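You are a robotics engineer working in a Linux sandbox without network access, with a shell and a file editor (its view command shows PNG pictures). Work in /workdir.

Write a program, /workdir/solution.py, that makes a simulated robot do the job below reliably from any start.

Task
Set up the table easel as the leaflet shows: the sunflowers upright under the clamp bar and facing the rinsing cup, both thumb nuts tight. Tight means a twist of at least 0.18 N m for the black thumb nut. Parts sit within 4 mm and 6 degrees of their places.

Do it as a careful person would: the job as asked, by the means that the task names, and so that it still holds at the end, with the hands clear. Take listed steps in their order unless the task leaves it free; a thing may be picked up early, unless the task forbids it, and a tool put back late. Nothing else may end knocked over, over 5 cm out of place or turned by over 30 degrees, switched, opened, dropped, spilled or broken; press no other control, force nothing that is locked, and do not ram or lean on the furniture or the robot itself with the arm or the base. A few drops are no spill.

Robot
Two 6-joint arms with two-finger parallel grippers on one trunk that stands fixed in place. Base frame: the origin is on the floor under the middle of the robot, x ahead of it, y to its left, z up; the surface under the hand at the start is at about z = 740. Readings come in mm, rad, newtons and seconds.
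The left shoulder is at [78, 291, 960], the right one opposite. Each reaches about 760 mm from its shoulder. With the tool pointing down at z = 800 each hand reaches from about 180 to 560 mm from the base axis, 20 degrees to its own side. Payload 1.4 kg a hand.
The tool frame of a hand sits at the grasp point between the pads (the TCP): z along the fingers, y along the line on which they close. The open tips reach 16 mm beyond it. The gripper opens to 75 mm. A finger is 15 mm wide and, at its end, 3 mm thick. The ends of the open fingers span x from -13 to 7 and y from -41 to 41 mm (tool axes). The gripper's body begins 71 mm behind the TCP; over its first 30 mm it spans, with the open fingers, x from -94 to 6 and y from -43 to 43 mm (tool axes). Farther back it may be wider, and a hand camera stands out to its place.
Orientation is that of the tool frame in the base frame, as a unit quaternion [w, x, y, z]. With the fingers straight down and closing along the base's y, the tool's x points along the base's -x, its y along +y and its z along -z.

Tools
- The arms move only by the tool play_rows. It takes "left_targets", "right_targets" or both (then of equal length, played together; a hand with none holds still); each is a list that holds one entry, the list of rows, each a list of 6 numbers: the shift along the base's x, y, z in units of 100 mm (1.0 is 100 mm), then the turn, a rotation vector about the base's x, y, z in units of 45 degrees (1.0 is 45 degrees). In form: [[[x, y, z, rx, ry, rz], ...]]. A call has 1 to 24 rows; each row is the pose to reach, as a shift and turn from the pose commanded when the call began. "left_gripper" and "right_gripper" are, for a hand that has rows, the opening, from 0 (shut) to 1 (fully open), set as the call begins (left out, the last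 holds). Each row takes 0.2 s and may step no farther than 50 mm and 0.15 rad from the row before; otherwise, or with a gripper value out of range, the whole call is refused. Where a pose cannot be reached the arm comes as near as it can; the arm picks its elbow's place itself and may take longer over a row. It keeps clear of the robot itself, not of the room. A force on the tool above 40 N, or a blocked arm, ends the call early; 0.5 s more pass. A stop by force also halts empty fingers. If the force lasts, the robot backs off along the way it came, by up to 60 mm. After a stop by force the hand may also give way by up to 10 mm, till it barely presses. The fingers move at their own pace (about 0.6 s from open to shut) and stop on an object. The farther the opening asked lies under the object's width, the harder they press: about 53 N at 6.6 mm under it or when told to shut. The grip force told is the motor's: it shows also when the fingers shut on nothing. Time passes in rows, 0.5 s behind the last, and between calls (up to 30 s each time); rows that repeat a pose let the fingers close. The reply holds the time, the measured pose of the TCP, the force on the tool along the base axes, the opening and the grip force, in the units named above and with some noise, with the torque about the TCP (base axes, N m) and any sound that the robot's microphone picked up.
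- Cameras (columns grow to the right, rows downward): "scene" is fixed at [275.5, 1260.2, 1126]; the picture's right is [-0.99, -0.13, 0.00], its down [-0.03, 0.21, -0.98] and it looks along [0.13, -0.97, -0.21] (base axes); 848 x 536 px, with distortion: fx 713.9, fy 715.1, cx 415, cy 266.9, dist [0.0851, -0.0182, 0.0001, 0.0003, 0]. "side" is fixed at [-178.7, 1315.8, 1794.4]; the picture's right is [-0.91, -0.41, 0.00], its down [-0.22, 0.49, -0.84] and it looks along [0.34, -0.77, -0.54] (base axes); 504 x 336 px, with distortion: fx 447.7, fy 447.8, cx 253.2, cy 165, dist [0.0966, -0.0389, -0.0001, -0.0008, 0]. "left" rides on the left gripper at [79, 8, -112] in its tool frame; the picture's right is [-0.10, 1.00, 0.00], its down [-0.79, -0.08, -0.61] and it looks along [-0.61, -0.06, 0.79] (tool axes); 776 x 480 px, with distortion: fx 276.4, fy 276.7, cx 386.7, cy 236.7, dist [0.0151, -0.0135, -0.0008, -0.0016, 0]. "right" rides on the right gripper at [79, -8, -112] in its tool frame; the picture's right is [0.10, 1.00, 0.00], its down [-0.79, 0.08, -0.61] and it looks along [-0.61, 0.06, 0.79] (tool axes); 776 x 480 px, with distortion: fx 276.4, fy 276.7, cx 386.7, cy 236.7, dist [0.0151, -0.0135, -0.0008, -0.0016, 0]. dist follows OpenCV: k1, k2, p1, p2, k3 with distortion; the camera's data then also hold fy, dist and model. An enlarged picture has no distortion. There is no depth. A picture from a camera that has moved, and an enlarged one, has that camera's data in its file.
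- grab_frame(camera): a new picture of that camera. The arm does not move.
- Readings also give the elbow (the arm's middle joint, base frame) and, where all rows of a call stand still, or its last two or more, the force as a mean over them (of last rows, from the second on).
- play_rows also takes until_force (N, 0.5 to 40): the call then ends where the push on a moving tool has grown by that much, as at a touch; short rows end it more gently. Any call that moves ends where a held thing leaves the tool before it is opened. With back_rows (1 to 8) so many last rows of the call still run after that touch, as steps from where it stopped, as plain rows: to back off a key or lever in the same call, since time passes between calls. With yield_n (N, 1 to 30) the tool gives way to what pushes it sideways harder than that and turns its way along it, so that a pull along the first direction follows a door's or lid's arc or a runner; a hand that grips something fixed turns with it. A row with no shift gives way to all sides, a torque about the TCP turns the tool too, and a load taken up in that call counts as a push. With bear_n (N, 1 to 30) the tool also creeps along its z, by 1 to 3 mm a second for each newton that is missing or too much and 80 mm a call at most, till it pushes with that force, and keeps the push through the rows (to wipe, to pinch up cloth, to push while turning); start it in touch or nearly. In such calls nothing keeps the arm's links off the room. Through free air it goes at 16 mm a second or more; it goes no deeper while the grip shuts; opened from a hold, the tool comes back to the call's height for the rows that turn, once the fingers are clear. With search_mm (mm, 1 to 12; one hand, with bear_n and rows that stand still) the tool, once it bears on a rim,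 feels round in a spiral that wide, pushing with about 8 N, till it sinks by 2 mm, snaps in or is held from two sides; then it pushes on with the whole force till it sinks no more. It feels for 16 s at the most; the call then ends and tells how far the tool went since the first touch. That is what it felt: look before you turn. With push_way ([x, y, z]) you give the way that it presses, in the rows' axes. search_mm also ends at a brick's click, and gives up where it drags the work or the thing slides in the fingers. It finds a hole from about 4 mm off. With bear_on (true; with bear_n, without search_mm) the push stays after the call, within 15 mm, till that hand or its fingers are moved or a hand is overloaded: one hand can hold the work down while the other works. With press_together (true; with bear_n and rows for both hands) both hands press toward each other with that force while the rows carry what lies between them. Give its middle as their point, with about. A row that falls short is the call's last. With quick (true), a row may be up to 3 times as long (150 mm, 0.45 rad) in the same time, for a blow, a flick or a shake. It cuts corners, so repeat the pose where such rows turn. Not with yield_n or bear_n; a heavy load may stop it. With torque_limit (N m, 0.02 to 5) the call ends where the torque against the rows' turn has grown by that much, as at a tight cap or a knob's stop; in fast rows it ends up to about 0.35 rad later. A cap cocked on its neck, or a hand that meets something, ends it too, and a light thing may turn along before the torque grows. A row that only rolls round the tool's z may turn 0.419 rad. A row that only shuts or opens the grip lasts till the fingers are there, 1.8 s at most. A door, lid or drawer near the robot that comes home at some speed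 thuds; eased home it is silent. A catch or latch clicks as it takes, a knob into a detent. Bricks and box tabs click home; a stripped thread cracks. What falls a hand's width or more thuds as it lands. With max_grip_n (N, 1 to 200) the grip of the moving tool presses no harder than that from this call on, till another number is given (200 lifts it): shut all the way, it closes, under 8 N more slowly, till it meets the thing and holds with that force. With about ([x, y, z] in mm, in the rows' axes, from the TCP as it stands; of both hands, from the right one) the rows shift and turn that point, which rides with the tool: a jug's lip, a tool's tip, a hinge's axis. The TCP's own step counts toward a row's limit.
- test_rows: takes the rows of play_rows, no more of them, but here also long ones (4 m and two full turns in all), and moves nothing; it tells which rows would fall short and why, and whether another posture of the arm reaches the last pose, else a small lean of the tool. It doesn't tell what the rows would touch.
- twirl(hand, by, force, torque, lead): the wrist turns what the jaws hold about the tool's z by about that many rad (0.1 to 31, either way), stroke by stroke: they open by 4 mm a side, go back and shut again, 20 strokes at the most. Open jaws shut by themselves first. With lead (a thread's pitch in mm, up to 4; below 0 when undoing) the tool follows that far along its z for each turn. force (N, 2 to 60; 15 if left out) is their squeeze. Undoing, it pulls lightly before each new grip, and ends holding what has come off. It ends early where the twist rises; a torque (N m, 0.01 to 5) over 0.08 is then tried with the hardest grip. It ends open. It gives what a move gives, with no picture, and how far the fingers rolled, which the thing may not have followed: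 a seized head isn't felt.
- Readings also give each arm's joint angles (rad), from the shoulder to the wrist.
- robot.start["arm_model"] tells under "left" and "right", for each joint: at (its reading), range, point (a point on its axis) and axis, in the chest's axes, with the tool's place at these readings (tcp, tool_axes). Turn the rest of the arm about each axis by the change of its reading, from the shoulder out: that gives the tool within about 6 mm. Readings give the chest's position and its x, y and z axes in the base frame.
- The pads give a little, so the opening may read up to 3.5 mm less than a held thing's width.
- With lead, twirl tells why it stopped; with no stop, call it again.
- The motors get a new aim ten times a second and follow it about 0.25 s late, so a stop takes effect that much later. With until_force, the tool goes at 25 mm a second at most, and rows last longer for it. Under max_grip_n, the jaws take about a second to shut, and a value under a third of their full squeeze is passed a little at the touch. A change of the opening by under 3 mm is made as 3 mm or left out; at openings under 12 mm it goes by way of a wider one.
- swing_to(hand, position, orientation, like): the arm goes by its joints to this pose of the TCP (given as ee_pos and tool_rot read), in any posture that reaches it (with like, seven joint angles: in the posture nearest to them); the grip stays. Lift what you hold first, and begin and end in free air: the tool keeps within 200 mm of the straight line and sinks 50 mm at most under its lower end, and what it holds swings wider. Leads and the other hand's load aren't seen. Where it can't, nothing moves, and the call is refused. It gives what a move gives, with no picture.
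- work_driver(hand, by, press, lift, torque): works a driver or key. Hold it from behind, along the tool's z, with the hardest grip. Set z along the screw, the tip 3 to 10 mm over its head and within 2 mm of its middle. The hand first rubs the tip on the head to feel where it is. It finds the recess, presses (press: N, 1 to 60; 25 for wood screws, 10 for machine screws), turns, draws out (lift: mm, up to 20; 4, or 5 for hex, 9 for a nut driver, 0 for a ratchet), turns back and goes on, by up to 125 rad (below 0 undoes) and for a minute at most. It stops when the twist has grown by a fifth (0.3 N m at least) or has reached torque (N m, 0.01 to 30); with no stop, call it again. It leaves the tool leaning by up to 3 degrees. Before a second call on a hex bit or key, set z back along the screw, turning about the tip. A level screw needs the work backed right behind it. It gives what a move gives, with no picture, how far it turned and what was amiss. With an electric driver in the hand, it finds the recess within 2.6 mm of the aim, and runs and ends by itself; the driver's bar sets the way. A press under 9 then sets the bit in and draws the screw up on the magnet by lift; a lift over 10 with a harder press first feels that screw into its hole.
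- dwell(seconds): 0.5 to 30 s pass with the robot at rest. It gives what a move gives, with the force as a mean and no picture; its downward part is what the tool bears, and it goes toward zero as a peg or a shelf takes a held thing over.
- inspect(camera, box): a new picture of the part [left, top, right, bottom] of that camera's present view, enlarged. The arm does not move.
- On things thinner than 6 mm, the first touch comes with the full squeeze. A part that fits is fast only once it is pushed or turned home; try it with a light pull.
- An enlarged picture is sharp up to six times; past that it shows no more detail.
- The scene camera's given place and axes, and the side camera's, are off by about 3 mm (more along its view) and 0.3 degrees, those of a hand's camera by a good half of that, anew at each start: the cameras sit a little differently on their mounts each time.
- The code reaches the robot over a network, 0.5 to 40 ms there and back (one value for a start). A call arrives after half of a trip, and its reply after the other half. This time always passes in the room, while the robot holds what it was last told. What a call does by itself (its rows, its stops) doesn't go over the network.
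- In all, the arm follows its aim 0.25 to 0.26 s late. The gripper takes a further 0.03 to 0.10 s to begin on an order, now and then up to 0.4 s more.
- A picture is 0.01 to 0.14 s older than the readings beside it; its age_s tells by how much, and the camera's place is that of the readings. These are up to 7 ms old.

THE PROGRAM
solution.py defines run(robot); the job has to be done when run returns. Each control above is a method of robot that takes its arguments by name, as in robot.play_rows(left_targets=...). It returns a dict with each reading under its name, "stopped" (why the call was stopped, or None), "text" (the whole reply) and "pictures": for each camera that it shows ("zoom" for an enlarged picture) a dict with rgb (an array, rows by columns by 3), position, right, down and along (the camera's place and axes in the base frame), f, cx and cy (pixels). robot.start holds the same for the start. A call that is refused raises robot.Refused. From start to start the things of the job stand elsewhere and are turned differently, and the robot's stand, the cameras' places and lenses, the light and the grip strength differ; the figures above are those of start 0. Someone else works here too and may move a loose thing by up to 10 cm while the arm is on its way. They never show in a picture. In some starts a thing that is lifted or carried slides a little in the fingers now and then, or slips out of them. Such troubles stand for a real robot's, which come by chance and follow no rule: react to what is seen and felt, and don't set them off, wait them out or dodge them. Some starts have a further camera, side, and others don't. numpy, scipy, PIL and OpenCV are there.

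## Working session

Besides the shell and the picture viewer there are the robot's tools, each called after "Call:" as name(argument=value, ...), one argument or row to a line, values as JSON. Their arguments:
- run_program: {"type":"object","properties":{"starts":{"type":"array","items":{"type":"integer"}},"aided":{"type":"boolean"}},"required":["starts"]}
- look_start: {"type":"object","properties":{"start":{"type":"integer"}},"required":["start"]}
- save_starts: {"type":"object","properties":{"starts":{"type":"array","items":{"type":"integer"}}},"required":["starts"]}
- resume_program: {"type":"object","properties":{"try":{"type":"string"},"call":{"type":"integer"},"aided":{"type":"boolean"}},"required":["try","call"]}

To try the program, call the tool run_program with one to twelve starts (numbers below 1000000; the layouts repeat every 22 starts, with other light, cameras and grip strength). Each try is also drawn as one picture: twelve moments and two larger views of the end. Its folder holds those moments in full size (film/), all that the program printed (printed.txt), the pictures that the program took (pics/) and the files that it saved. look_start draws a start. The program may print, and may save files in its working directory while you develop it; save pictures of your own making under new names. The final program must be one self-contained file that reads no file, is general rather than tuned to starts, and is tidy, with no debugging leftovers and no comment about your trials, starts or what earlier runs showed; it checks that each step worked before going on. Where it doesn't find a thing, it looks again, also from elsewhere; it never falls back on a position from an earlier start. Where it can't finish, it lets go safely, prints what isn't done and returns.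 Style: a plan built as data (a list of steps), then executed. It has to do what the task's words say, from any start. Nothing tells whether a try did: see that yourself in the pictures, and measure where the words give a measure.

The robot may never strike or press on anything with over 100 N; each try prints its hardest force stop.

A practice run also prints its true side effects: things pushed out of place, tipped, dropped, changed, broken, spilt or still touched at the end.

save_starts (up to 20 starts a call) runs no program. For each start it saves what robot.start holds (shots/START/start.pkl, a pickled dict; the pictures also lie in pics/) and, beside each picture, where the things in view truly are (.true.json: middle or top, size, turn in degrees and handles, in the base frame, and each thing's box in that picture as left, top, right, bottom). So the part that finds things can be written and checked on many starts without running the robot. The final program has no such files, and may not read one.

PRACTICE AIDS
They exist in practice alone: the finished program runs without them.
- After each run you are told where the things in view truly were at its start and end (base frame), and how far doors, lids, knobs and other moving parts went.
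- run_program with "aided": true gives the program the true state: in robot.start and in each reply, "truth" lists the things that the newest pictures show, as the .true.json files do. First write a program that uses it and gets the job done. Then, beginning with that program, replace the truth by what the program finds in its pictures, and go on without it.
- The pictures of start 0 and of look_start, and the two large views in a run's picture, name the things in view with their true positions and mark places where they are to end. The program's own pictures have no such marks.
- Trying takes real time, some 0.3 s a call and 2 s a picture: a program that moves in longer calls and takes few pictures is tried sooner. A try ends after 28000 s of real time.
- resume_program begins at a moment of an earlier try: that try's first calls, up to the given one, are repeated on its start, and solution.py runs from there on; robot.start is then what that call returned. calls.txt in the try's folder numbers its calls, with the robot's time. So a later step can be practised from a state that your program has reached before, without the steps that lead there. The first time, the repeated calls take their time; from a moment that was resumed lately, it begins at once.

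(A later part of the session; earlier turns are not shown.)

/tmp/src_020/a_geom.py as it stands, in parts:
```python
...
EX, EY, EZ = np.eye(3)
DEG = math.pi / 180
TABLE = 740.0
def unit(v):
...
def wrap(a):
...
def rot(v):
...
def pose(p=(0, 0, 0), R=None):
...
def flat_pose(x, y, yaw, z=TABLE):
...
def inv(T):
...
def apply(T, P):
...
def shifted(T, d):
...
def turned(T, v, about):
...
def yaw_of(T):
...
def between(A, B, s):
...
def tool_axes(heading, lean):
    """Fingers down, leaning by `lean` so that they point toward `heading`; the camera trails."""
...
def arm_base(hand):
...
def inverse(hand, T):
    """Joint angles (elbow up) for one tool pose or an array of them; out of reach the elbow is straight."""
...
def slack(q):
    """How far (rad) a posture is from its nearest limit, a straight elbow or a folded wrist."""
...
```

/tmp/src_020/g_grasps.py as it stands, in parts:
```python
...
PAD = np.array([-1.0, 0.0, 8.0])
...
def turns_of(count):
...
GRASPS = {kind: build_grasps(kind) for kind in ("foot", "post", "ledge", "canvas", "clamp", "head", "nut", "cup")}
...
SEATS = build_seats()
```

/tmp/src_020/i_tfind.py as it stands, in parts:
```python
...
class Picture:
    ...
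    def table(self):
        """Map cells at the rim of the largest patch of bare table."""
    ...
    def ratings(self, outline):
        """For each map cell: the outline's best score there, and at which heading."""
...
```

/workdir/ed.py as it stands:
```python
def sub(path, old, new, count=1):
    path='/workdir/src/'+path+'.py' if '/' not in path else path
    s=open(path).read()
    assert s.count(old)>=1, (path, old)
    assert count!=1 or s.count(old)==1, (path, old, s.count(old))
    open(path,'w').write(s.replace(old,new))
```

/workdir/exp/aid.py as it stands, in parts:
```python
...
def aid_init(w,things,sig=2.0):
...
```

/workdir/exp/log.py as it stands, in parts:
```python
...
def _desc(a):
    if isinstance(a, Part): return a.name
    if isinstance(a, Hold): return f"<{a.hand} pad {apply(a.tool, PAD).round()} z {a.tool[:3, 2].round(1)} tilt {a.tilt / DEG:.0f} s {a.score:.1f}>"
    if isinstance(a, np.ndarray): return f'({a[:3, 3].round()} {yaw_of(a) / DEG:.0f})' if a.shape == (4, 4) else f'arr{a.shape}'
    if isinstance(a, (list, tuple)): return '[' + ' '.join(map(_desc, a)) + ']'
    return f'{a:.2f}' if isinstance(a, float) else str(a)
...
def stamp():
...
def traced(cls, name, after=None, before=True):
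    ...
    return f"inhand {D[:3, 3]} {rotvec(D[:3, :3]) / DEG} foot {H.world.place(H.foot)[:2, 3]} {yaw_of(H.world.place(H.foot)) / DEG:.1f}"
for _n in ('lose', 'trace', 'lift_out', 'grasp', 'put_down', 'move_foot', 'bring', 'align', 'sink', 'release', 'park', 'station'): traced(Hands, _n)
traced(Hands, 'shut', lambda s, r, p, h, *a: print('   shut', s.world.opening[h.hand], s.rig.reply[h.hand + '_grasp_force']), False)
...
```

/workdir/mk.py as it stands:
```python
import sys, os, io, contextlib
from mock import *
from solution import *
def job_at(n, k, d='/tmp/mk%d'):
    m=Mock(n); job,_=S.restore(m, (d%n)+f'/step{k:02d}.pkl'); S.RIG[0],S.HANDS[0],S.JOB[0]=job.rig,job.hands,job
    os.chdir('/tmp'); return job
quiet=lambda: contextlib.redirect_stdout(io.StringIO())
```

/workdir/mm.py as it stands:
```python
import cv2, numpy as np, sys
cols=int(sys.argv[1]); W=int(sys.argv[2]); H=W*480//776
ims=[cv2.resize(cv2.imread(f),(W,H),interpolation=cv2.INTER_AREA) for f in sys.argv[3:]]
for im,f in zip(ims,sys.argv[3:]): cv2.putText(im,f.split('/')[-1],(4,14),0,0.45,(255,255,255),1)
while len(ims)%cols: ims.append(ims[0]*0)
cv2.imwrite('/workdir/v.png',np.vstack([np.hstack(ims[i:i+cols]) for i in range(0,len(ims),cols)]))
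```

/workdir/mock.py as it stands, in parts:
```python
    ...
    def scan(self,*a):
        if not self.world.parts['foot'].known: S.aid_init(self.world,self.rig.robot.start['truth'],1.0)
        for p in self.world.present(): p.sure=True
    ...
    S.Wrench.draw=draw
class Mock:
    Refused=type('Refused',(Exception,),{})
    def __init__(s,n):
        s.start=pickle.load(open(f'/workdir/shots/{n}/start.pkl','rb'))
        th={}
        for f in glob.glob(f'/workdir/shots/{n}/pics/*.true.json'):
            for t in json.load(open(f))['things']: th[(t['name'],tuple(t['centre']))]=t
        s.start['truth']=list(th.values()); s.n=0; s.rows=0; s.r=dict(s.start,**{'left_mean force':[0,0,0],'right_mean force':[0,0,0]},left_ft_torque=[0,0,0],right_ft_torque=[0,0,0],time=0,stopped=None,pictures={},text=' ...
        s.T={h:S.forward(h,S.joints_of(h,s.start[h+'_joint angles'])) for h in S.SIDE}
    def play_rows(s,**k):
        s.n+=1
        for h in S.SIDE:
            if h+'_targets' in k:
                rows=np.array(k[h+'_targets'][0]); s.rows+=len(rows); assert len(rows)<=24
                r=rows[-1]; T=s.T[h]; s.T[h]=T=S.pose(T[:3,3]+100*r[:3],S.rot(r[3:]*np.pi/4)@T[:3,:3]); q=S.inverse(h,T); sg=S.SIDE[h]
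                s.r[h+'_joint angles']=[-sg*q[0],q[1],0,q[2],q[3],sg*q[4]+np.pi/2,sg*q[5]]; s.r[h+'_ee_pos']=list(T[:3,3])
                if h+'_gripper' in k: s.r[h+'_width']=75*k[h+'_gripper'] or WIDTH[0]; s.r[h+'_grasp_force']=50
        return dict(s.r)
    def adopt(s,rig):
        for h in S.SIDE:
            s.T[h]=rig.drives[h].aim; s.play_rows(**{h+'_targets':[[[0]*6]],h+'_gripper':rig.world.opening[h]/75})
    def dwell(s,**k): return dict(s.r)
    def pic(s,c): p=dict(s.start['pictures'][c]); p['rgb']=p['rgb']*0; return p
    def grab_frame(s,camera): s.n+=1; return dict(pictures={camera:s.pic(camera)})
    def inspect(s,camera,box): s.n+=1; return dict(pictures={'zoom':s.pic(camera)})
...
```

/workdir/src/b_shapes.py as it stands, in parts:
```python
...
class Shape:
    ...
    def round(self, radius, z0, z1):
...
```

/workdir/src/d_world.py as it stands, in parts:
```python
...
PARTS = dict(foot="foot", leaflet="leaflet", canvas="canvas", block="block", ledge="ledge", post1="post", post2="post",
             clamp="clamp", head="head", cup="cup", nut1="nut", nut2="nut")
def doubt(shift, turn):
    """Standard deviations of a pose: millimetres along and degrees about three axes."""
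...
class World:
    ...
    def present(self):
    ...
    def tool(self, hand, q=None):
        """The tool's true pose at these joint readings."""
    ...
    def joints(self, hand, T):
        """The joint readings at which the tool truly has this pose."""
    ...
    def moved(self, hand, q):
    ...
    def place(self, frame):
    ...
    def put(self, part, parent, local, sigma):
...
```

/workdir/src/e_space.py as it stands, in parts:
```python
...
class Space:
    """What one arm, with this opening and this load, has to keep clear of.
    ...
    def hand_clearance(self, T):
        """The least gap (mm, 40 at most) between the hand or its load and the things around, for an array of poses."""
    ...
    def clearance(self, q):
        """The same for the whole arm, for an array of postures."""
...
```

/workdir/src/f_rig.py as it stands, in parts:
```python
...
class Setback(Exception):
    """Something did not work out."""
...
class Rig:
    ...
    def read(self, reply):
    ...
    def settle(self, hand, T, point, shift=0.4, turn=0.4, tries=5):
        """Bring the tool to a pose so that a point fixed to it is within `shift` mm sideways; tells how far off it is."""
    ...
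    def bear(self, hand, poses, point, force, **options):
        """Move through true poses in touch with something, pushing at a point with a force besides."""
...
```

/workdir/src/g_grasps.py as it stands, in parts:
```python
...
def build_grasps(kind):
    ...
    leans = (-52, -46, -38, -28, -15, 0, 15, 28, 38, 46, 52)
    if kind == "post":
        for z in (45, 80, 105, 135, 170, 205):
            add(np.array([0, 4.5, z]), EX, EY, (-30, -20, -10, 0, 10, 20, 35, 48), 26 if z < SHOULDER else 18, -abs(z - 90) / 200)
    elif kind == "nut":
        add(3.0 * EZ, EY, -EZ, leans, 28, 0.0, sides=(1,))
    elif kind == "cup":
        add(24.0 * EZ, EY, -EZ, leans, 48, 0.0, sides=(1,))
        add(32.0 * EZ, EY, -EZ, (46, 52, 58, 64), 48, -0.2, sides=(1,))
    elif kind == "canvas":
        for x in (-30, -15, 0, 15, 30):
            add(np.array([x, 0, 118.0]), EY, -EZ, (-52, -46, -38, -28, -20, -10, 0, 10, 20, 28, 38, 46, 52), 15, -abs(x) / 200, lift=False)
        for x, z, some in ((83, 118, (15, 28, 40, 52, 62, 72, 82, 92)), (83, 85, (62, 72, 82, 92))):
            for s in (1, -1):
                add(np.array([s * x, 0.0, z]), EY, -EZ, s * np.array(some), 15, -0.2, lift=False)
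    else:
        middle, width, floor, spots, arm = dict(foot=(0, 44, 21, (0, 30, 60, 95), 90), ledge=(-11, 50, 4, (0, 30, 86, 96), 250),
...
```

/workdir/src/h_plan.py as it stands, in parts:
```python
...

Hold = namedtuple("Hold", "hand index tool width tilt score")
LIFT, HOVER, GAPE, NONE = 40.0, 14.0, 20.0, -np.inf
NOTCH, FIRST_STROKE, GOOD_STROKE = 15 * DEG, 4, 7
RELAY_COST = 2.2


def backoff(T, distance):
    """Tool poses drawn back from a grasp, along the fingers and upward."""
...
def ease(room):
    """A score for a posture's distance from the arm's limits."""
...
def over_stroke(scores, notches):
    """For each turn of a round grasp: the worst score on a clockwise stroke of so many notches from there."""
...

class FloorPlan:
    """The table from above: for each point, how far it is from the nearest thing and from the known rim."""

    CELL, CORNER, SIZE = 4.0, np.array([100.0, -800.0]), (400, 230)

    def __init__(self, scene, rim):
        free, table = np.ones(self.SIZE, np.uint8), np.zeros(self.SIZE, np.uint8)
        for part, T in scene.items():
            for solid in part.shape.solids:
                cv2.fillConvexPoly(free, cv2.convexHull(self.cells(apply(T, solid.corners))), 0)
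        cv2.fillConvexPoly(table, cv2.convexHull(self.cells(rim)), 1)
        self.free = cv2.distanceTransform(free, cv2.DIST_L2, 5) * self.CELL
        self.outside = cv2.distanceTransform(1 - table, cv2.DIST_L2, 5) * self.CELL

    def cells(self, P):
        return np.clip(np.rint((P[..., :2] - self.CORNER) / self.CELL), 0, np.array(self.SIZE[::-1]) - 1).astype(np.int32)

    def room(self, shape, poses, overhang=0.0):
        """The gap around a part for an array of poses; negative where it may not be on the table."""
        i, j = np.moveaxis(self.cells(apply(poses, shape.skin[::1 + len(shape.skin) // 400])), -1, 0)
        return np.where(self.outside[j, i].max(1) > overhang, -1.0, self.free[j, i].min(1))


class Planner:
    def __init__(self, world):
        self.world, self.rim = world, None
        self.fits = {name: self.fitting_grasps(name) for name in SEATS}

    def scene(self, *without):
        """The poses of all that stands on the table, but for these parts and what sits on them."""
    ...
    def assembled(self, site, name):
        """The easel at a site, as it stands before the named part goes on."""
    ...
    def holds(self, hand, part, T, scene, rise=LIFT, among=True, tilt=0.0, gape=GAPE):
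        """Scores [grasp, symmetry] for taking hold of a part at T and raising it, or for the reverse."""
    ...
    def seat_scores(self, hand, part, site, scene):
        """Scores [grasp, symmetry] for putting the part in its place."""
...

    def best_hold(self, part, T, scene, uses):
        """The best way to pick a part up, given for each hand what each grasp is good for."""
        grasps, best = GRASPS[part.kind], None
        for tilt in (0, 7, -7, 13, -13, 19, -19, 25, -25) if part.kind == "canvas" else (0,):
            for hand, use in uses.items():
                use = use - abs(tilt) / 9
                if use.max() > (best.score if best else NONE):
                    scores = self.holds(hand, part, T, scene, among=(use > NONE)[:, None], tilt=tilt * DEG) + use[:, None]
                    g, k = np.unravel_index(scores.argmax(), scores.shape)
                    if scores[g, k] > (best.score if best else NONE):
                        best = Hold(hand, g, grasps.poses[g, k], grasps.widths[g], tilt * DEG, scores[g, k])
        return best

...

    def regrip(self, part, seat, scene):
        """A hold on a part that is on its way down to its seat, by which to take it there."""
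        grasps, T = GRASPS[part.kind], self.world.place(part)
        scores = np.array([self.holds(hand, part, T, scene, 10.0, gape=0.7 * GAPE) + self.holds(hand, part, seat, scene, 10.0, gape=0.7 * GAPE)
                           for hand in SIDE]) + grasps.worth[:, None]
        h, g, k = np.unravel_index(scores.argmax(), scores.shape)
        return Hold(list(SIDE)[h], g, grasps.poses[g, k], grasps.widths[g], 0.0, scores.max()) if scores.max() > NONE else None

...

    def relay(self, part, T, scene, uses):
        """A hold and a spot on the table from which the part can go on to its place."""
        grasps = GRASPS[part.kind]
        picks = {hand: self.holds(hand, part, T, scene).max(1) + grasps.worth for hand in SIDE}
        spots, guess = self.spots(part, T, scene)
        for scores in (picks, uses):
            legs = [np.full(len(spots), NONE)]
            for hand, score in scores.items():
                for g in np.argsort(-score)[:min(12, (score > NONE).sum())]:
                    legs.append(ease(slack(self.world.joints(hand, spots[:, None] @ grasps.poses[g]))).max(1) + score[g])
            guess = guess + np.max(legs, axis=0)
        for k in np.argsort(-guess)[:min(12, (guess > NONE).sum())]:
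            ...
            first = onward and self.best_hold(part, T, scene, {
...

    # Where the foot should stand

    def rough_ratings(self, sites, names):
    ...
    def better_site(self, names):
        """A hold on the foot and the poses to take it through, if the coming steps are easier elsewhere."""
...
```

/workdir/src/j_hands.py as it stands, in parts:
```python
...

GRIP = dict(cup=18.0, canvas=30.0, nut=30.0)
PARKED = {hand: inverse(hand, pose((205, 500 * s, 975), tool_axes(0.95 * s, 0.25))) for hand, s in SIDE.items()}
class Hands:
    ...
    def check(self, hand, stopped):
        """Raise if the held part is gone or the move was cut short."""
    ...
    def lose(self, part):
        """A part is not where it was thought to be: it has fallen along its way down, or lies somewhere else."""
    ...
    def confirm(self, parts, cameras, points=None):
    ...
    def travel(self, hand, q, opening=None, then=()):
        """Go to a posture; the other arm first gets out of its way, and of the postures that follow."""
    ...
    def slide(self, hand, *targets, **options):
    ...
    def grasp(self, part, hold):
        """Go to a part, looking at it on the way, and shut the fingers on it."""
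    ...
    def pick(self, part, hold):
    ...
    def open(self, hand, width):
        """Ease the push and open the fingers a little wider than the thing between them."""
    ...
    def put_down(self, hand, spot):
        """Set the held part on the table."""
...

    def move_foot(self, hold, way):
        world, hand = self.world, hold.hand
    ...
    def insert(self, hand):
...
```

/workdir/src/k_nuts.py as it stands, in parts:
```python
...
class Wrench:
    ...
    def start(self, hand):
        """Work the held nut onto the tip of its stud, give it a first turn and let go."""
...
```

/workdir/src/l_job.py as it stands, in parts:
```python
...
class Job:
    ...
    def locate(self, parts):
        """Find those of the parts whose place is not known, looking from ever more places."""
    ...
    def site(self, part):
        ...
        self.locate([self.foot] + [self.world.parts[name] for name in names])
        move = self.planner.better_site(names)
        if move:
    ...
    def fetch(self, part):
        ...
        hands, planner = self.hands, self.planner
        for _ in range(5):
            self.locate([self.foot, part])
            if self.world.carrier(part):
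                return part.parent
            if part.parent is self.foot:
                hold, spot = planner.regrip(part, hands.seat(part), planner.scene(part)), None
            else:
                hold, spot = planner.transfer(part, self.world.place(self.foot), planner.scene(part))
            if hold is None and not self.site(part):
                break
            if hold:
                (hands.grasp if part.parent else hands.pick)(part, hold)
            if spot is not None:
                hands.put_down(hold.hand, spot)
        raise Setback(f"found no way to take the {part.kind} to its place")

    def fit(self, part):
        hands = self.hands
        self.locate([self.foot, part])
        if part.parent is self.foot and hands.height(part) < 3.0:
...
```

```bash
cd /workdir; cp -r src /tmp/src_021; cat > /tmp/e1.py <<'EOF'
import sys; sys.path.insert(0,'/workdir')
from ed import sub
s=open('/workdir/src/h_plan.py').read()
head, rest = s.split("    # Where the foot should stand\n")
head = head.replace('''Hold = namedtuple("Hold", "hand index tool width tilt score")
''','''Hold = namedtuple("Hold", "hand index tool width tilt score")
Carry = namedtuple("Carry", "hold spot score")
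Haul = namedtuple("Haul", "hand tools end score")
''').replace('''RELAY_COST = 2.2
''','''HAUL_COST, FINGERTIP = 4.0, np.array([7.0, 0.0, 16.0])


def relay_cost(part):
    """How bad it is to put a part down on its way; the canvas would have to stand on its narrow edge."""
    return 9.0 if part.kind == "canvas" else 2.2


def tilts(part):
    return np.array((0, 7, -7, 13, -13, 19, -19, 25, -25) if part.kind == "canvas" else (0,)) * DEG
''')
head = head.replace('''class FloorPlan:''','''def dragged(T, tip, pivot, step, count):
    """The poses of a part that is dragged by one point, step by step, while it swings about another."""
    poses, pivot = [T], apply(inv(T), pivot)
    for k in range(count):
        before, after = (apply(poses[-1], pivot) - tip - j * step for j in (k, k + 1))
        poses.append(turned(shifted(poses[-1], step), np.cross(unit(before), unit(after))[2] * EZ, tip + (k + 1) * step))
    return np.array(poses)


class FloorPlan:''')
a=head.index("    def best_hold("); b=head.index("    def regrip(")
head=head[:a]+'''    def picks(self, hand, part, T, scene):
        """For each grasp, the best score for picking a part up by it."""
        return np.max([self.holds(hand, part, T, scene, tilt=tilt).max(1) - 6.4 * abs(tilt) for tilt in tilts(part)], axis=0)

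    def best_hold(self, part, T, scene, uses):
        """The best way to pick a part up, given for each hand what each grasp is good for."""
        grasps, best = GRASPS[part.kind], None
        for tilt in tilts(part):
            for hand, use in uses.items():
                use = use - 6.4 * abs(tilt)
                if use.max() > (best.score if best else NONE):
                    scores = self.holds(hand, part, T, scene, among=(use > NONE)[:, None], tilt=tilt) + use[:, None]
                    g, k = np.unravel_index(scores.argmax(), scores.shape)
                    if scores[g, k] > (best.score if best else NONE):
                        best = Hold(hand, g, grasps.poses[g, k], grasps.widths[g], tilt, scores[g, k])
        return best

    def transfer(self, part, site, scene):
        """The first move in getting a part to its place, a Carry or a Haul; None if there is none."""
        T = self.world.place(part)
        uses = {hand: self.seat_scores(hand, part, site, scene).max(1) for hand in SIDE}
        if max(use.max() for use in uses.values()) == NONE:
            return None
        return self.carry(part, T, scene, uses) or self.haul(part, T, scene, uses)

    def carry(self, part, T, scene, uses):
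        """How to pick a part up, and where on the table to put it first (None: it goes straight to its place)."""
        hold = self.best_hold(part, T, scene, uses)
        options = [Carry(hold, None, hold.score)] if hold else []
        if not hold or hold.score < max(use.max() for use in uses.values()) - relay_cost(part):
            options += self.relay(part, T, scene, uses)
        return max(options, key=lambda option: option.score, default=None)

'''+head[b:]
a=head.index("    def relay(")
head=head[:a]+'''    def reach(self, part, poses, scores):
        """For an array of a part's poses: the best that the joints make of the grasps, given their scores for each hand."""
        grasps, legs = GRASPS[part.kind], [np.full(len(poses), NONE)]
        for hand, score in scores.items():
            for g in np.argsort(-score)[:min(16, (score > NONE).sum())]:
                legs.append(ease(slack(self.world.joints(hand, poses[:, None] @ grasps.poses[g]))).max(1) + score[g])
        return np.max(legs, axis=0)

    def lying(self, part, T):
        """For each grasp: 0 if the hand stays clear of the table in it, else NONE."""
        space = Space(self.world, "left", 50.0, scene={}, alone=True, trunk=False)
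        return np.where(space.hand_clearance(T @ GRASPS[part.kind].poses[:, 0]) > 1.5, 0.0, NONE)

    def relay(self, part, T, scene, uses):
        """A list of one Carry to a spot on the table from which the part can go on to its place, or of none."""
        worth, lying = GRASPS[part.kind].worth, self.lying(part, T)
        picks = {hand: self.picks(hand, part, T, scene) + worth for hand in SIDE}
        spots, guess = self.spots(part, T, scene)
        guess += self.reach(part, spots, picks) + self.reach(part, spots, {hand: use + lying for hand, use in uses.items()})
        for spot in varied(spots, guess, 25):
            onward = self.best_hold(part, spot, scene, uses)
            first = onward and self.best_hold(part, T, scene, {
                hand: self.holds(hand, part, spot, scene, among=(picks[hand] > NONE)[:, None]).max(1) + worth for hand in SIDE})
            if first:
                return [Carry(first, spot, min(first.score, onward.score) - relay_cost(part))]
        return []

    def haul(self, part, T, scene, uses):
        """How a fingertip can press on one end of a long part and drag it to where it can be picked up."""
        if part.kind in ("canvas", "nut", "cup"):
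            return None
        shape, plan, options = part.shape, FloorPlan(scene, self.rim), []
        sizes, middle, top = shape.hi - shape.lo, apply(T, shape.middle), apply(T, shape.corners)[:, 2].max()
        along, close = T[:3, sizes.argmax()] * sizes.max(), min(plan.room(shape, T[None], 99.0)[0], 8.0)
        for end in (along, -along):
            tip = np.r_[(middle + 0.35 * end)[:2], top]
            for step in turns_of(18)[:, :3, 0] * 10.0:
                way = dragged(T, tip, middle - 0.25 * end, step, 15)
                free = np.cumprod(plan.room(shape, way, overhang=15.0) >= close).sum() * (unit(end) @ unit(step) > -0.4)
                options += [(tip + np.outer(range(count), step), way[count - 1]) for count in (5, 8, 12, 16) if count <= free]
        if not options:
            return None
        ends, grasps = np.array([end for _, end in options]), GRASPS[part.kind]
        guess = np.log(np.clip(plan.room(shape, ends, 15.0) / 50, 0.05, 1.0)) - np.array([len(tips) for tips, _ in options]) / 20
        guess += np.max([ease(slack(self.world.joints(hand, ends[:, None] @ grasps.poses[self.lying(part, T) == 0, k]))).max(1)
                         for hand in SIDE for k in range(grasps.poses.shape[1])], axis=0)
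        for k in np.argsort(-guess)[:min(40, (guess > NONE).sum())]:
            hand, tools = self.stroking(options[k][0], {**scene, part: T})
            onward = hand and self.carry(part, ends[k], scene, uses)
            if onward:
                return Haul(hand, tools, ends[k], onward.score - HAUL_COST)
        return None

    def stroking(self, tips, scene):
        """The hand, and its poses, in which the shut fingers' tip best goes through these points."""
        best = NONE, None, None
        for hand in SIDE:
            out, space = tips[0] - arm_base(hand), Space(self.world, hand, 0.0, scene=scene, alone=True)
            for heading in math.atan2(out[1], out[0]) + np.array([0, -25, 25, -50, 50]) * DEG:
                for lean in np.array([10, 22, 32, 40, 47]) * DEG:
                    tools = np.array([pose(tip, tool_axes(heading, lean)) for tip in tips]) @ pose(-FINGERTIP)
                    q = self.world.joints(hand, np.concatenate([shifted(tools[::3], 5 * EZ), shifted(tools[[0, -1]], LIFT * EZ)]))
                    score = ease(slack(q).min()) - 0.3 * lean
                    if score > best[0] and space.clearance(q).min() > 4.0:
                        best = score, hand, tools
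        return best[1:]
'''
head=head.replace('''class FloorPlan:''','''def varied(poses, scores, count):
    """Up to so many poses on the table, the best first, leaving out those much like an earlier one."""
    scores = scores.copy()
    for _ in range(count):
        if scores.max(initial=NONE) == NONE:
            return
        T = poses[scores.argmax()]
        yield T
        scores[(np.abs(poses[:, :2, 3] - T[:2, 3]).max(1) < 35) & ((poses[:, :3, :3] * T[:3, :3]).sum((1, 2)) > 2.85)] = NONE


class FloorPlan:''')
open('/workdir/src/h_plan.py','w').write(head)
open('/workdir/src/h_site.py','w').write('''# ---------------------------------------------------------------- where the foot should stand

MOVE_COST, HOPELESS = 1.5, -40.0
SITES = np.array([flat_pose(x, y, a * DEG) for x in range(350, 600, 25) for y in range(-250, 251, 25) for a in range(0, 360, 15)])


class Siting:
    """Weighs, for the steps that are left, the places to which the foot could be moved."""

    def __init__(self, planner):
        self.planner, self.world, self.foot = planner, planner.world, planner.world.parts["foot"]
        self.ratings, self.rough = {}, {}
        posts = [self.world.parts[name] for name in ("post1", "post2")]
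        self.sites = SITES[FloorPlan(planner.scene(self.foot, *posts), planner.rim).room(self.foot.shape, SITES, 25.0) > 14]

    def guess(self, name):
        """For each site: how well the arms reach a part's place there, going by their joints alone."""
        if name not in self.rough:
            planner, part, seat = self.planner, self.world.parts[name], SEATS[name]
            grasps, fits, T = GRASPS[part.kind], planner.fits[name], self.world.place(part)
            best, relayed = np.full(len(self.sites), HOPELESS), planner.lying(part, T) - relay_cost(part)
            for hand in SIDE:
                picks = np.maximum(planner.picks(hand, part, T, planner.scene(part, self.foot)), relayed) + grasps.worth
                for g in np.flatnonzero(fits.any(1) & (picks > NONE)):
                    tools = self.sites[:, None] @ seat.pose @ grasps.poses[g, fits[g] | (part.kind == "nut")]
                    stages = np.array([tools, backoff(tools, 55.0), shifted(tools, (seat.mouths[0][0] + HOVER) * EZ)])
                    wrist = tools[..., :3, 3] - 200 * tools[..., :3, 2]
                    scores = np.where((wrist[..., 0] < 240) & (wrist[..., 2] < 930), NONE, ease(slack(inverse(hand, stages)).min(0) - 0.02))
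                    best = np.maximum(best, (over_stroke(scores, GOOD_STROKE) if part.kind == "nut" else scores).max(1) + picks[g])
            self.rough[name] = best
        return self.rough[name]

    def rating(self, site, name):
        """The same for one site, with all that is in the way."""
        key = site.tobytes(), name
        if key not in self.ratings:
            part, easel = self.world.parts[name], self.planner.assembled(site, name)
            move = self.planner.transfer(part, site, {**self.planner.scene(part, *easel), **easel})
            self.ratings[key] = move.score if move else HOPELESS
        return self.ratings[key]

    @staticmethod
    def phases(names):
        """The steps to be done at the next site, and those before which the foot can be moved once more."""
        posts = [name for name in names if PARTS[name] == "post"]
        return (posts, names[len(posts):]) if posts else (names, [])

    def prospect(self, site, names, enough=NONE):
        """The score of all the steps from a site on; it is not worked out further once it is below `enough`."""
        (now, later), score = self.phases(names), 0.0
        for name in now:
            score += self.rating(site, name) * (2.0 if name == names[0] and self.rating(site, name) == HOPELESS else 1.0)
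            if score < enough:
                return score
        return score + (self.best(site, later, 3)[0] if later else 0.0)

    def best(self, here, names, patience=12):
        """The best score for the steps, and the move of the foot that it takes (None: it stays)."""
        easel = self.planner.assembled(here, names[0])
        scene, (now, later) = self.planner.scene(*easel), self.phases(names)
        room = FloorPlan(scene, self.planner.rim).room(self.foot.shape, self.sites, 25.0)
        guess = sum(map(self.guess, now)) + np.where(room > 14, 1.2 * np.log(np.clip(room / 70, 0.1, 1.0)), NONE) - MOVE_COST
        if later:
            afterwards = sum(map(self.guess, later))
            guess += np.maximum(afterwards, 0.8 * afterwards.max(initial=NONE) + 0.2 * afterwards - MOVE_COST)
        score, move, tried = self.prospect(here, names), None, 0
        for site in varied(self.sites, guess, 10 * patience):
            if tried >= (3 if score > HOPELESS else patience) or guess[(self.sites == site).all((1, 2))] < score:
                break
            way = self.foot_move(here, site, scene, {part: inv(here) @ T for part, T in easel.items() if part is not self.foot})
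            if way:
                tried, prospect = tried + 1, self.prospect(site, names, score + MOVE_COST) - MOVE_COST
                if prospect > score:
                    score, move = prospect, way
        return score, move

    def foot_move(self, here, site, scene, riders):
        """A hold and a way: the foot slides where that is free; while it is bare it may be lifted over what lies between."""
        world, foot, grasps = self.world, self.foot, GRASPS["foot"]
        shift, turn, best = site[:3, 3] - here[:3, 3], wrap(yaw_of(site) - yaw_of(here)), None
        for rise in (0.0,) if riders else (0.0, 42.0):
            plan = FloorPlan({p: T for p, T in scene.items() if apply(T, p.shape.corners)[:, 2].max() > TABLE + rise - 14}, self.planner.rim)
            for angle in (turn, turn - math.copysign(2 * math.pi, turn)):
                way = np.array([shifted(turned(here, s * angle * EZ, here[:3, 3]), s * shift) for s in np.linspace(0, 1, 13)])
                if abs(angle) > 4.0 or plan.room(foot.shape, way[1:], overhang=45.0).min() < 8:
                    continue
                way = np.concatenate([[here], shifted(way, rise * EZ), [site]])
                for hand in SIDE:
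                    q = world.joints(hand, way[:, None] @ grasps.poses[:, 0])
                    steady = (np.abs(np.diff(q[1:-1], axis=0)).max((0, 2)) < 0.7) & ((grasps.worth > -0.6) | (rise == 0))
                    scores = np.where(steady, ease(slack(q).min(0)) + grasps.worth, NONE) - rise / 60
                    for T in (here, site):
                        around = {**scene, **{part: T @ local for part, local in riders.items()}}
                        scores += self.planner.holds(hand, foot, T, around, 1.0, (scores > (best[0].score if best else NONE))[:, None])[:, 0]
                    space = Space(world, hand, grasps.widths[0], scene=scene, alone=True)
                    for g in np.argsort(-scores)[:4]:
                        if scores[g] > (best[0].score if best else NONE) and space.clearance(q[:, g]).min() > 6:
                            best = Hold(hand, g, grasps.poses[g, 0], grasps.widths[g], 0.0, scores[g]), way
        return best
''')
sub('g_grasps','(46, 52, 58, 64), 48','(-61, -58, -55, 46, 52, 58, 64), 48')
sub('l_job','move = self.planner.better_site(names)','move = Siting(self.planner).best(self.world.place(self.foot), names)[1]')
sub('l_job','''            if part.parent is self.foot:
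                hold, spot = planner.regrip(part, hands.seat(part), planner.scene(part)), None
            else:
                hold, spot = planner.transfer(part, self.world.place(self.foot), planner.scene(part))
            if hold is None and not self.site(part):
                break
            if hold:
                (hands.grasp if part.parent else hands.pick)(part, hold)
            if spot is not None:
                hands.put_down(hold.hand, spot)
''','''            if part.parent is self.foot:
                move = planner.regrip(part, hands.seat(part), planner.scene(part))
            else:
                move = planner.transfer(part, self.world.place(self.foot), planner.scene(part))
            if isinstance(move, Hold):
                hands.grasp(part, move)
            elif isinstance(move, Haul):
                hands.haul(part, move)
            elif isinstance(move, Carry):
                hands.pick(part, move.hold)
                if move.spot is not None:
                    hands.put_down(move.hold.hand, move.spot)
            elif not self.site(part):
                break
''')
sub('l_job','for _ in range(5):\n            self.locate([self.foot, part])','for _ in range(6):\n            self.locate([self.foot, part])')
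sub('j_hands','''    def move_foot(self''','''    def haul(self, part, haul):
        """Press a fingertip on a part and drag it over the table."""
        world, hand, before = self.world, haul.hand, self.world.place(part)
        self.travel(hand, world.joints(hand, shifted(haul.tools[0], LIFT * EZ)), 0.0, then=world.joints(hand, haul.tools))
        self.confirm([part], [hand, "scene"])
        tip = apply(haul.tools[0], FINGERTIP)
        shift = apply(world.place(part) @ inv(before), tip) - tip
        if np.linalg.norm(shift) > 18:
            raise Setback(f"the {part.kind} has moved")
        tools = shifted(haul.tools, shift)
        self.slide(hand, shifted(tools[0], 4 * EZ), pace=0.3)
        self.rig.settle(hand, shifted(tools[0], 3 * EZ), tip + shift, 2.0, 2.0, 2)
        stopped = (self.rig.bear(hand, tools[[0]], tip, -1.5 * EZ) or self.rig.bear(hand, tools[[0, 0]], tip, -HAUL_PRESS * EZ)
                   or self.rig.bear(hand, tools, tip, HAUL_PRESS * (0.3 * unit(tools[-1, :3, 3] - tools[0, :3, 3]) - EZ)))
        self.rig.bear(hand, [world.tool(hand)], tip, np.zeros(3))
        world.put(part, None, haul.end, doubt(20.0, 10.0))
        self.lose(part)
        self.slide(hand, shifted(world.tool(hand), LIFT * EZ), pace=0.35, opening=GAPE)
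        self.check(hand, stopped)

    def move_foot(self''')
sub('j_hands','GRIP = dict(cup=18.0, canvas=30.0, nut=30.0)','GRIP, HAUL_PRESS = dict(cup=18.0, canvas=30.0, nut=30.0), 5.0')
EOF
python3 /tmp/e1.py; sed -i "s/'put_down', 'move_foot'/'put_down', 'haul', 'move_foot'/" exp/log.py
python3 - <<'EOF'
s=open('/workdir/exp/log.py').read()
s=s.replace("    if isinstance(a, np.ndarray):","    if isinstance(a, Haul): return f'<{a.hand} from {apply(a.tools[0], FINGERTIP).round()} to {apply(a.tools[-1], FINGERTIP).round()} z {a.tools[0][:3, 2].round(1)} end {_desc(a.end)}>'\n    if isinstance(a, np.ndarray):")
s+='''def _sited(s, r, here, names, patience=12):
    if patience == 12:
        site = r[1][1][-1] if r[1] else here
        print(stamp(), f'SITE {_desc(here)} -> {_desc(site)} score {r[0]:.1f} evals {len(s.ratings)}', ' '.join(f'{n}:{s.ratings.get((site.tobytes(), n), 0):.1f}' for n in names))
traced(Siting, 'best', _sited, False)
'''
open('/workdir/exp/log.py','w').write(s)
s=open('/workdir/mock.py').read()
s=s.replace("S.aid_init(self.world,self.rig.robot.start['truth'],1.0)","S.aid_init(self.world,self.rig.robot.start['truth'],1.0); leaflet(self.world)")
s=s.replace("class Mock:",'''def leaflet(w):
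    p=w.parts['leaflet']
    if p.known: return
    plan=S.FloorPlan({q:w.place(q) for q in w.present()},np.array([[0,-800,0],[1100,-800,0],[1100,800,0],[0,800,0.]]))
    rng=np.random.default_rng(int(abs(w.parts['cup'].local[0,3])))
    for k in range(300):
        T=S.flat_pose(rng.uniform(650,780+k/3),rng.uniform(-220,55),rng.uniform(-101,-81)*S.DEG)
        if plan.room(p.shape,T[None],99)[0]>15: break
    w.put(p,None,T,S.doubt(1,1))
class Mock:''')
open('/workdir/mock.py','w').write(s)
EOF
./b.sh 9000; export OMP_NUM_THREADS=1 OPENBLAS_NUM_THREADS=1; timeout 560 python3 mock.py 19 1 9 12 0 15 20; grep -h -E "SITE|haul" /tmp/mk{19,1,9,12,0,15,20}/log.txt | cut -c1-220
```

```text
done | 0 setbacks []
19 593 2969 46
GAVE UP: slide the ledge down the uprights | 6 setbacks ['de the ledge down the uprights: found no way to take the ledge to its place', 'de the ledge down the uprights: found no way to take the ledge to its place']
1 44 191 118
done | 0 setbacks []
9 569 2861 39
done | 0 setbacks []
12 588 2852 46
done | 0 setbacks []
0 591 2906 46
done | 0 setbacks []
15 558 2823 37
done | 0 setbacks []
20 568 2838 42
[2 0s 20r] SITE ([ 424. -218.  740.] 11) -> ([ 400. -200.  740.] 45) score -26.3 evals 36 post1:-3.2 post2:-3.2 ledge:-2.9 canvas:-2.7 clamp:-1.3 head:-7.3 nut1:-0.9 nut2:-0.6 cup:-2.7
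[88 0s 30r] SITE ([ 400. -200.  740.] 45) -> ([ 400. -200.  740.] 45) score -18.5 evals 7 ledge:-2.9 canvas:-2.7 clamp:-1.3 head:-7.3 nut1:-0.9 nut2:-0.6 cup:-2.7
[197 0s 36r] haul head <right from [608. -85. 754.] to [493.  12. 754.] z [ 0.6 -0.3 -0.7] end ([529. -35. 740.] -52)>
[2 0s 107r] SITE ([ 448. -121.  740.] 176) -> ([ 448. -121.  740.] 176) score -86.5 evals 163 post1:-0.8 post2:-0.6 ledge:-40.0 canvas:-0.9 clamp:-0.4 head:-1.6 nut1:-0.9 nut2:-1.1 cup:-0.1
[44 0s 116r] SITE ([ 448. -121.  740.] 176) -> ([ 448. -121.  740.] 176) score -85.1 evals 7 ledge:-40.0 canvas:-0.9 clamp:-0.4 head:-1.6 nut1:-0.9 nut2:-1.1 cup:-0.1
[44 0s 124r] SITE ([ 448. -121.  740.] 176) -> ([ 448. -121.  740.] 176) score -85.1 evals 7 ledge:-40.0 canvas:-0.9 clamp:-0.4 head:-1.6 nut1:-0.9 nut2:-1.1 cup:-0.1
[44 0s 132r] SITE ([ 448. -121.  740.] 176) -> ([ 448. -121.  740.] 176) score -85.1 evals 7 ledge:-40.0 canvas:-0.9 clamp:-0.4 head:-1.6 nut1:-0.9 nut2:-1.1 cup:-0.1
[44 0s 140r] SITE ([ 448. -121.  740.] 176) -> ([ 448. -121.  740.] 176) score -85.1 evals 7 ledge:-40.0 canvas:-0.9 clamp:-0.4 head:-1.6 nut1:-0.9 nut2:-1.1 cup:-0.1
[44 0s 148r] SITE ([ 448. -121.  740.] 176) -> ([ 448. -121.  740.] 176) score -85.1 evals 7 ledge:-40.0 canvas:-0.9 clamp:-0.4 head:-1.6 nut1:-0.9 nut2:-1.1 cup:-0.1
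[44 0s 156r] SITE ([ 448. -121.  740.] 176) -> ([ 448. -121.  740.] 176) score -85.1 evals 7 ledge:-40.0 canvas:-0.9 clamp:-0.4 head:-1.6 nut1:-0.9 nut2:-1.1 cup:-0.1
[44 0s 164r] SITE ([ 448. -121.  740.] 176) -> ([ 448. -121.  740.] 176) score -85.1 evals 7 ledge:-40.0 canvas:-0.9 clamp:-0.4 head:-1.6 nut1:-0.9 nut2:-1.1 cup:-0.1
[2 0s 179r] SITE ([559. -80. 740.] -6) -> ([559. -80. 740.] -6) score -21.3 evals 17 post1:-3.2 post2:-3.5 ledge:-3.7 canvas:-4.2 clamp:-0.8 head:-1.2 nut1:-3.1 nut2:-40.0 cup:-3.2
[81 0s 189r] SITE ([559. -80. 740.] -6) -> ([450. -50. 740.] -105) score -14.6 evals 14 ledge:-3.8 canvas:-2.7 clamp:-2.6 head:-1.2 nut1:-0.9 nut2:-0.9 cup:-1.0
[2 0s 227r] SITE ([ 532. -132.  740.] -120) -> ([ 475. -150.  740.] -45) score -21.3 evals 36 post1:-3.7 post2:-5.3 ledge:-2.9 canvas:-2.5 clamp:-1.5 head:-1.0 nut1:-1.0 nut2:-0.9 cup:-1.0
[52 0s 229r] haul post2 <left from [393. 141. 754.] to [386. 102. 754.] z [ 0.2 -0.1 -1. ] end ([348.  92. 747.] -75)>
[101 0s 236r] SITE ([ 474. -150.  740.] -45) -> ([ 474. -150.  740.] -45) score -10.8 evals 7 ledge:-2.9 canvas:-2.5 clamp:-1.5 head:-1.0 nut1:-1.0 nut2:-0.9 cup:-1.0
[2 0s 273r] SITE ([567. -99. 740.] -98) -> ([ 525. -200.  740.] 135) score -17.5 evals 39 post1:-4.8 post2:-3.2 ledge:-2.2 canvas:-0.7 clamp:-3.2 head:-3.2 nut1:-0.9 nut2:-0.9 cup:-40.0
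[92 0s 284r] SITE ([ 525. -200.  740.] 135) -> ([475. -75. 740.] 150) score -8.1 evals 21 ledge:-2.5 canvas:-0.7 clamp:-1.0 head:-0.7 nut1:-0.9 nut2:-0.6 cup:-0.2
[2 0s 310r] SITE ([ 461. -276.  740.] 175) -> ([375.  75. 740.] -105) score -16.6 evals 34 post1:-3.3 post2:-3.5 ledge:-0.7 canvas:-9.4 clamp:-2.9 head:-0.6 nut1:-1.1 nut2:-0.9 cup:-40.0
[94 0s 320r] SITE ([375.  75. 740.] -105) -> ([ 425. -175.  740.] -45) score -8.2 evals 14 ledge:-2.9 canvas:-0.1 clamp:-0.8 head:-1.1 nut1:-0.9 nut2:-0.9 cup:-0.1
[2 0s 350r] SITE ([ 420. -152.  740.] -50) -> ([ 420. -152.  740.] -50) score -19.9 evals 36 post1:-4.1 post2:-3.6 ledge:-2.9 canvas:-0.5 clamp:-1.3 head:-3.1 nut1:-0.6 nut2:-3.2 cup:-0.5
[80 0s 362r] SITE ([ 420. -152.  740.] -50) -> ([ 420. -152.  740.] -50) score -12.1 evals 12 ledge:-2.9 canvas:-0.5 clamp:-1.3 head:-3.1 nut1:-0.6 nut2:-3.2 cup:-0.5
```

```bash
cd /workdir; ls shots/1/pics; python3 mm.py 2 760 shots/1/pics/*scene.png shots/1/pics/*right.png; grep -m2 scanned runs/019_start1/log.txt | cut -c1-500
```

```text
000_left.json
000_left.png
000_left.true.json
000_right.json
000_right.png
000_right.true.json
000_scene.json
000_scene.png
000_scene.true.json
000_side.json
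000_side.png
000_side.true.json
   scanned: foot[443,-103,760]176 leaflet[806,-28,872]-91 canvas[532,-336,811]-93 block[531,-336,749]-93 ledge[682,-370,753]-62 post1[404,84,747]-73 post2[404,190,747]-87 clamp[414,-359,749]-119 head[520,373,747]120 cup[592,194,765]2 nut1[311,270,747]-1 nut2[632,-7,746]-0
   scanned: foot[441,-105,760]176 leaflet[804,-30,872]-91 canvas[530,-338,811]-93 block[529,-338,749]-93 ledge[681,-372,753]-62 post1[402,82,747]-73 post2[403,188,747]-87 clamp[412,-361,749]-119 head[519,372,747]120 cup[591,192,765]2 nut1[310,268,747]-1 nut2[631,-10,746]-0
```

View /workdir/v.png

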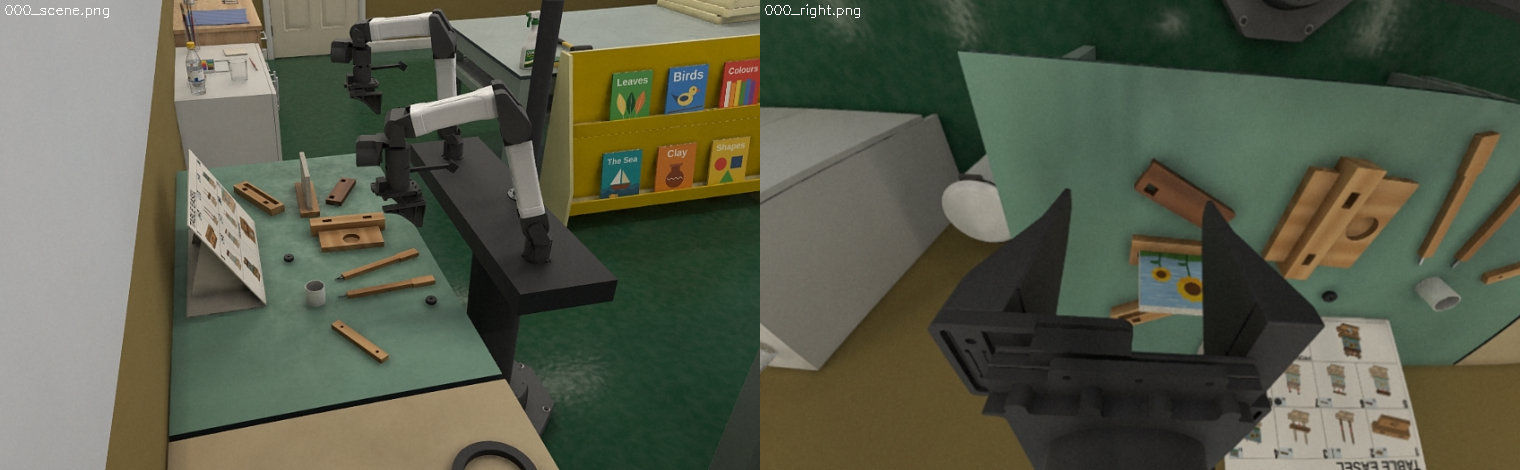

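```bash
cd /workdir; cat > /tmp/d1.py <<'EOF'
import sys; sys.path.insert(0,'/workdir')
from mk import *
job=job_at(1,0); w=job.world; pl=job.planner; p=w.parts['ledge']; T=w.place(p); G=GRASPS['ledge']
print('leaflet',w.place(w.parts['leaflet'])[:2,3], yaw_of(w.place(w.parts['leaflet']))/DEG)
free=pl.holds('right',p,T,{})[:,0]; 
for g in np.flatnonzero(free>NONE):
    tool=T@G.poses[g,0]; print(g,free[g],apply(tool,PAD).round(),tool[:3,2].round(2),[q.name for q,Q in pl.scene(p).items() if pl.holds('right',p,T,{q:Q})[g,0]==NONE])
EOF
timeout 200 python3 /tmp/d1.py
```

```text
leaflet [777.7   48.44] -95.57188705155582
2 -1.8159931242230327 [ 643. -278.  755.] [ 0.34 -0.64 -0.69] ['foot', 'canvas']
5 -1.1510024079426118 [ 643. -278.  755.] [ 0.29 -0.54 -0.79] ['canvas', 'block']
24 -2.3975108199985704 [ 648. -287.  755.] [ 0.34 -0.64 -0.69] ['foot', 'canvas']
27 -1.2613807623077489 [ 648. -287.  755.] [ 0.29 -0.54 -0.79] ['block']
```

```bash
cd /workdir; cat > /tmp/e2.py <<'EOF'
import sys; sys.path.insert(0,'/workdir')
from ed import sub
s=open('/workdir/src/h_plan.py').read()
a=s.index("    def stroking(")
s=s[:a]+'''    def stroking(self, tips, scene):
        """The hand, and its poses, in which the shut fingers' lowest corner best goes through these points."""
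        best = NONE, None, None
        for hand in SIDE:
            out, space = tips[0] - arm_base(hand), Space(self.world, hand, 0.0, scene=scene, alone=True)
            turns = np.array([pose(R=tool_axes(math.atan2(out[1], out[0]) + heading * DEG, lean * DEG) @ rot(EZ * roll * DEG))
                              for heading in (0, -30, 30) for lean in (10, 20, 30, 39, 47) for roll in (0, -45, 45, -90, 90)])
            corners = apply(turns, FINGERTIPS)
            turns[:, :3, 3] = -corners[np.arange(len(turns)), corners[..., 2].argmin(1)]
            tools = np.array([shifted(turns, tip) for tip in tips])
            q = self.world.joints(hand, np.concatenate([shifted(tools[::3], 5 * EZ), shifted(tools[[0, -1]], LIFT * EZ)]))
            scores = ease(slack(q).min(0)) - 0.3 * turns[:, 2, 2] - 0.2 * np.abs(q[0, :, 5])
            for k in np.argsort(-scores)[:min(20, (scores > best[0]).sum())]:
                if space.clearance(q[:, k]).min() > 4.0:
                    best = scores[k], hand, tools[:, k]
                    break
        return best[1:]
'''
s=s.replace("HAUL_COST, FINGERTIP = 4.0, np.array([7.0, 0.0, 16.0])","HAUL_COST, FINGERTIPS = 4.0, np.array([(x, y, 16.0) for x in (-9, 7) for y in (-3.5, 3.5)])")
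s=s.replace("scores = ease(slack(q).min(0)) - 0.3 * turns[:, 2, 2] - 0.2","scores = ease(slack(q).min(0)) - turns[:, 2, 2] - 0.2")
open('/workdir/src/h_plan.py','w').write(s)
sub('j_hands','tip = apply(haul.tools[0], FINGERTIP)','tip = min(apply(haul.tools[0], FINGERTIPS), key=lambda corner: corner[2])')
s=open('/workdir/exp/log.py').read().replace('FINGERTIP)','FINGERTIPS[0])'); open('/workdir/exp/log.py','w').write(s)
EOF
python3 /tmp/e2.py; ./b.sh 9000; export OMP_NUM_THREADS=1 OPENBLAS_NUM_THREADS=1; timeout 560 python3 mock.py 1;  grep -h -E "SITE|haul" /tmp/mk1/log.txt | cut -c1-220
```

```text
GAVE UP: slide the ledge down the uprights | 6 setbacks ['de the ledge down the uprights: found no way to take the ledge to its place', 'de the ledge down the uprights: found no way to take the ledge to its place']
1 44 191 108
[2 0s 55r] SITE ([ 448. -121.  740.] 176) -> ([ 448. -121.  740.] 176) score -86.5 evals 163 post1:-0.8 post2:-0.6 ledge:-40.0 canvas:-0.9 clamp:-0.4 head:-1.6 nut1:-0.9 nut2:-1.1 cup:-0.1
[44 0s 63r] SITE ([ 448. -121.  740.] 176) -> ([ 448. -121.  740.] 176) score -85.1 evals 7 ledge:-40.0 canvas:-0.9 clamp:-0.4 head:-1.6 nut1:-0.9 nut2:-1.1 cup:-0.1
[44 0s 70r] SITE ([ 448. -121.  740.] 176) -> ([ 448. -121.  740.] 176) score -85.1 evals 7 ledge:-40.0 canvas:-0.9 clamp:-0.4 head:-1.6 nut1:-0.9 nut2:-1.1 cup:-0.1
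[44 0s 77r] SITE ([ 448. -121.  740.] 176) -> ([ 448. -121.  740.] 176) score -85.1 evals 7 ledge:-40.0 canvas:-0.9 clamp:-0.4 head:-1.6 nut1:-0.9 nut2:-1.1 cup:-0.1
[44 0s 85r] SITE ([ 448. -121.  740.] 176) -> ([ 448. -121.  740.] 176) score -85.1 evals 7 ledge:-40.0 canvas:-0.9 clamp:-0.4 head:-1.6 nut1:-0.9 nut2:-1.1 cup:-0.1
[44 0s 92r] SITE ([ 448. -121.  740.] 176) -> ([ 448. -121.  740.] 176) score -85.1 evals 7 ledge:-40.0 canvas:-0.9 clamp:-0.4 head:-1.6 nut1:-0.9 nut2:-1.1 cup:-0.1
[44 0s 100r] SITE ([ 448. -121.  740.] 176) -> ([ 448. -121.  740.] 176) score -85.1 evals 7 ledge:-40.0 canvas:-0.9 clamp:-0.4 head:-1.6 nut1:-0.9 nut2:-1.1 cup:-0.1
[44 0s 108r] SITE ([ 448. -121.  740.] 176) -> ([ 448. -121.  740.] 176) score -85.1 evals 7 ledge:-40.0 canvas:-0.9 clamp:-0.4 head:-1.6 nut1:-0.9 nut2:-1.1 cup:-0.1
```

```bash
cd /workdir; cat > /tmp/d1.py <<'EOF'
import sys; sys.path.insert(0,'/workdir')
from mk import *
job=job_at(1,0); w=job.world; pl=job.planner; p=w.parts['ledge']; T=w.place(p); G=GRASPS['ledge']
P=w.parts
uses={h:G.worth for h in SIDE}
for without in ([],['foot'],['foot','nut2'],['foot','nut2','leaflet']):
    sc=pl.scene(p,P['post1'],P['post2'],*[P[n] for n in without]); t=time.time()
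    h=pl.haul(p,T,sc,uses); print(without, h and S._desc(h), h and h.score, time.time()-t)
for x in range(540,640,15):
    print(x,[ (a,round(float(pl.picks('right',p,flat_pose(x+45,-300,a*DEG),pl.scene(p,P['foot'],P['block'],P['canvas'])).max()),1)) for a in (-40,-50,-60,-70,-80)])
EOF
timeout 200 python3 /tmp/d1.py
```

```text
[] None None 0.5639781951904297
['foot'] None None 0.5629444122314453
['foot', 'nut2'] None None 0.6132426261901855
['foot', 'nut2', 'leaflet'] None None 0.5571000576019287
540 [(-40, -0.2), (-50, -0.2), (-60, -0.2), (-70, -0.2), (-80, -0.4)]
555 [(-40, -0.2), (-50, -0.2), (-60, -0.2), (-70, -0.2), (-80, -0.9)]
570 [(-40, -0.2), (-50, -0.2), (-60, -0.2), (-70, -0.5), (-80, -inf)]
585 [(-40, -0.2), (-50, -0.2), (-60, -0.2), (-70, -1.0), (-80, -inf)]
600 [(-40, -0.2), (-50, -0.2), (-60, -0.2), (-70, -inf), (-80, -inf)]
615 [(-40, -0.2), (-50, -0.2), (-60, -0.4), (-70, -inf), (-80, -inf)]
630 [(-40, -0.2), (-50, -0.2), (-60, -0.8), (-70, -inf), (-80, -inf)]
```

```bash
cd /workdir; cat > /tmp/d1.py <<'EOF'
import sys; sys.path.insert(0,'/workdir')
from mk import *
job=job_at(1,0); w=job.world; pl=job.planner; p=w.parts['ledge']; T=w.place(p); G=GRASPS['ledge']
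P=w.parts
uses={h:G.worth for h in SIDE}
_s=Planner.stroking
def st(self,tips,scene):
    r=_s(self,tips,scene); print(tips[0].round(),tips[-1].round(),r[0]); return r
Planner.stroking=st
_c=Planner.carry
def c(self,part,T,*a):
    r=_c(self,part,T,*a); print('   carry',S._desc(T),r and r.score); return r
Planner.carry=c
sc=pl.scene(p,P['post1'],P['post2'],P['foot'],P['nut2']); t=time.time()
h=pl.haul(p,T,sc,uses); print(h and S._desc(h), h and h.score, time.time()-t)
EOF
timeout 200 python3 /tmp/d1.py
```

```text
[ 723. -430.  766.] [ 754. -404.  766.] right
   carry ([ 708. -343.  740.] -45) None
[ 723. -430.  766.] [ 777. -385.  766.] None
[ 653. -296.  766.] [ 633. -262.  766.] None
[ 653. -296.  766.] [ 622. -271.  766.] None
[ 653. -296.  766.] [ 622. -322.  766.] None
[ 653. -296.  766.] [ 615. -310.  766.] None
[ 653. -296.  766.] [ 618. -236.  766.] None
[ 653. -296.  766.] [ 598. -201.  766.] None
[ 653. -296.  766.] [ 578. -166.  766.] None
None None 0.5348310470581055
```

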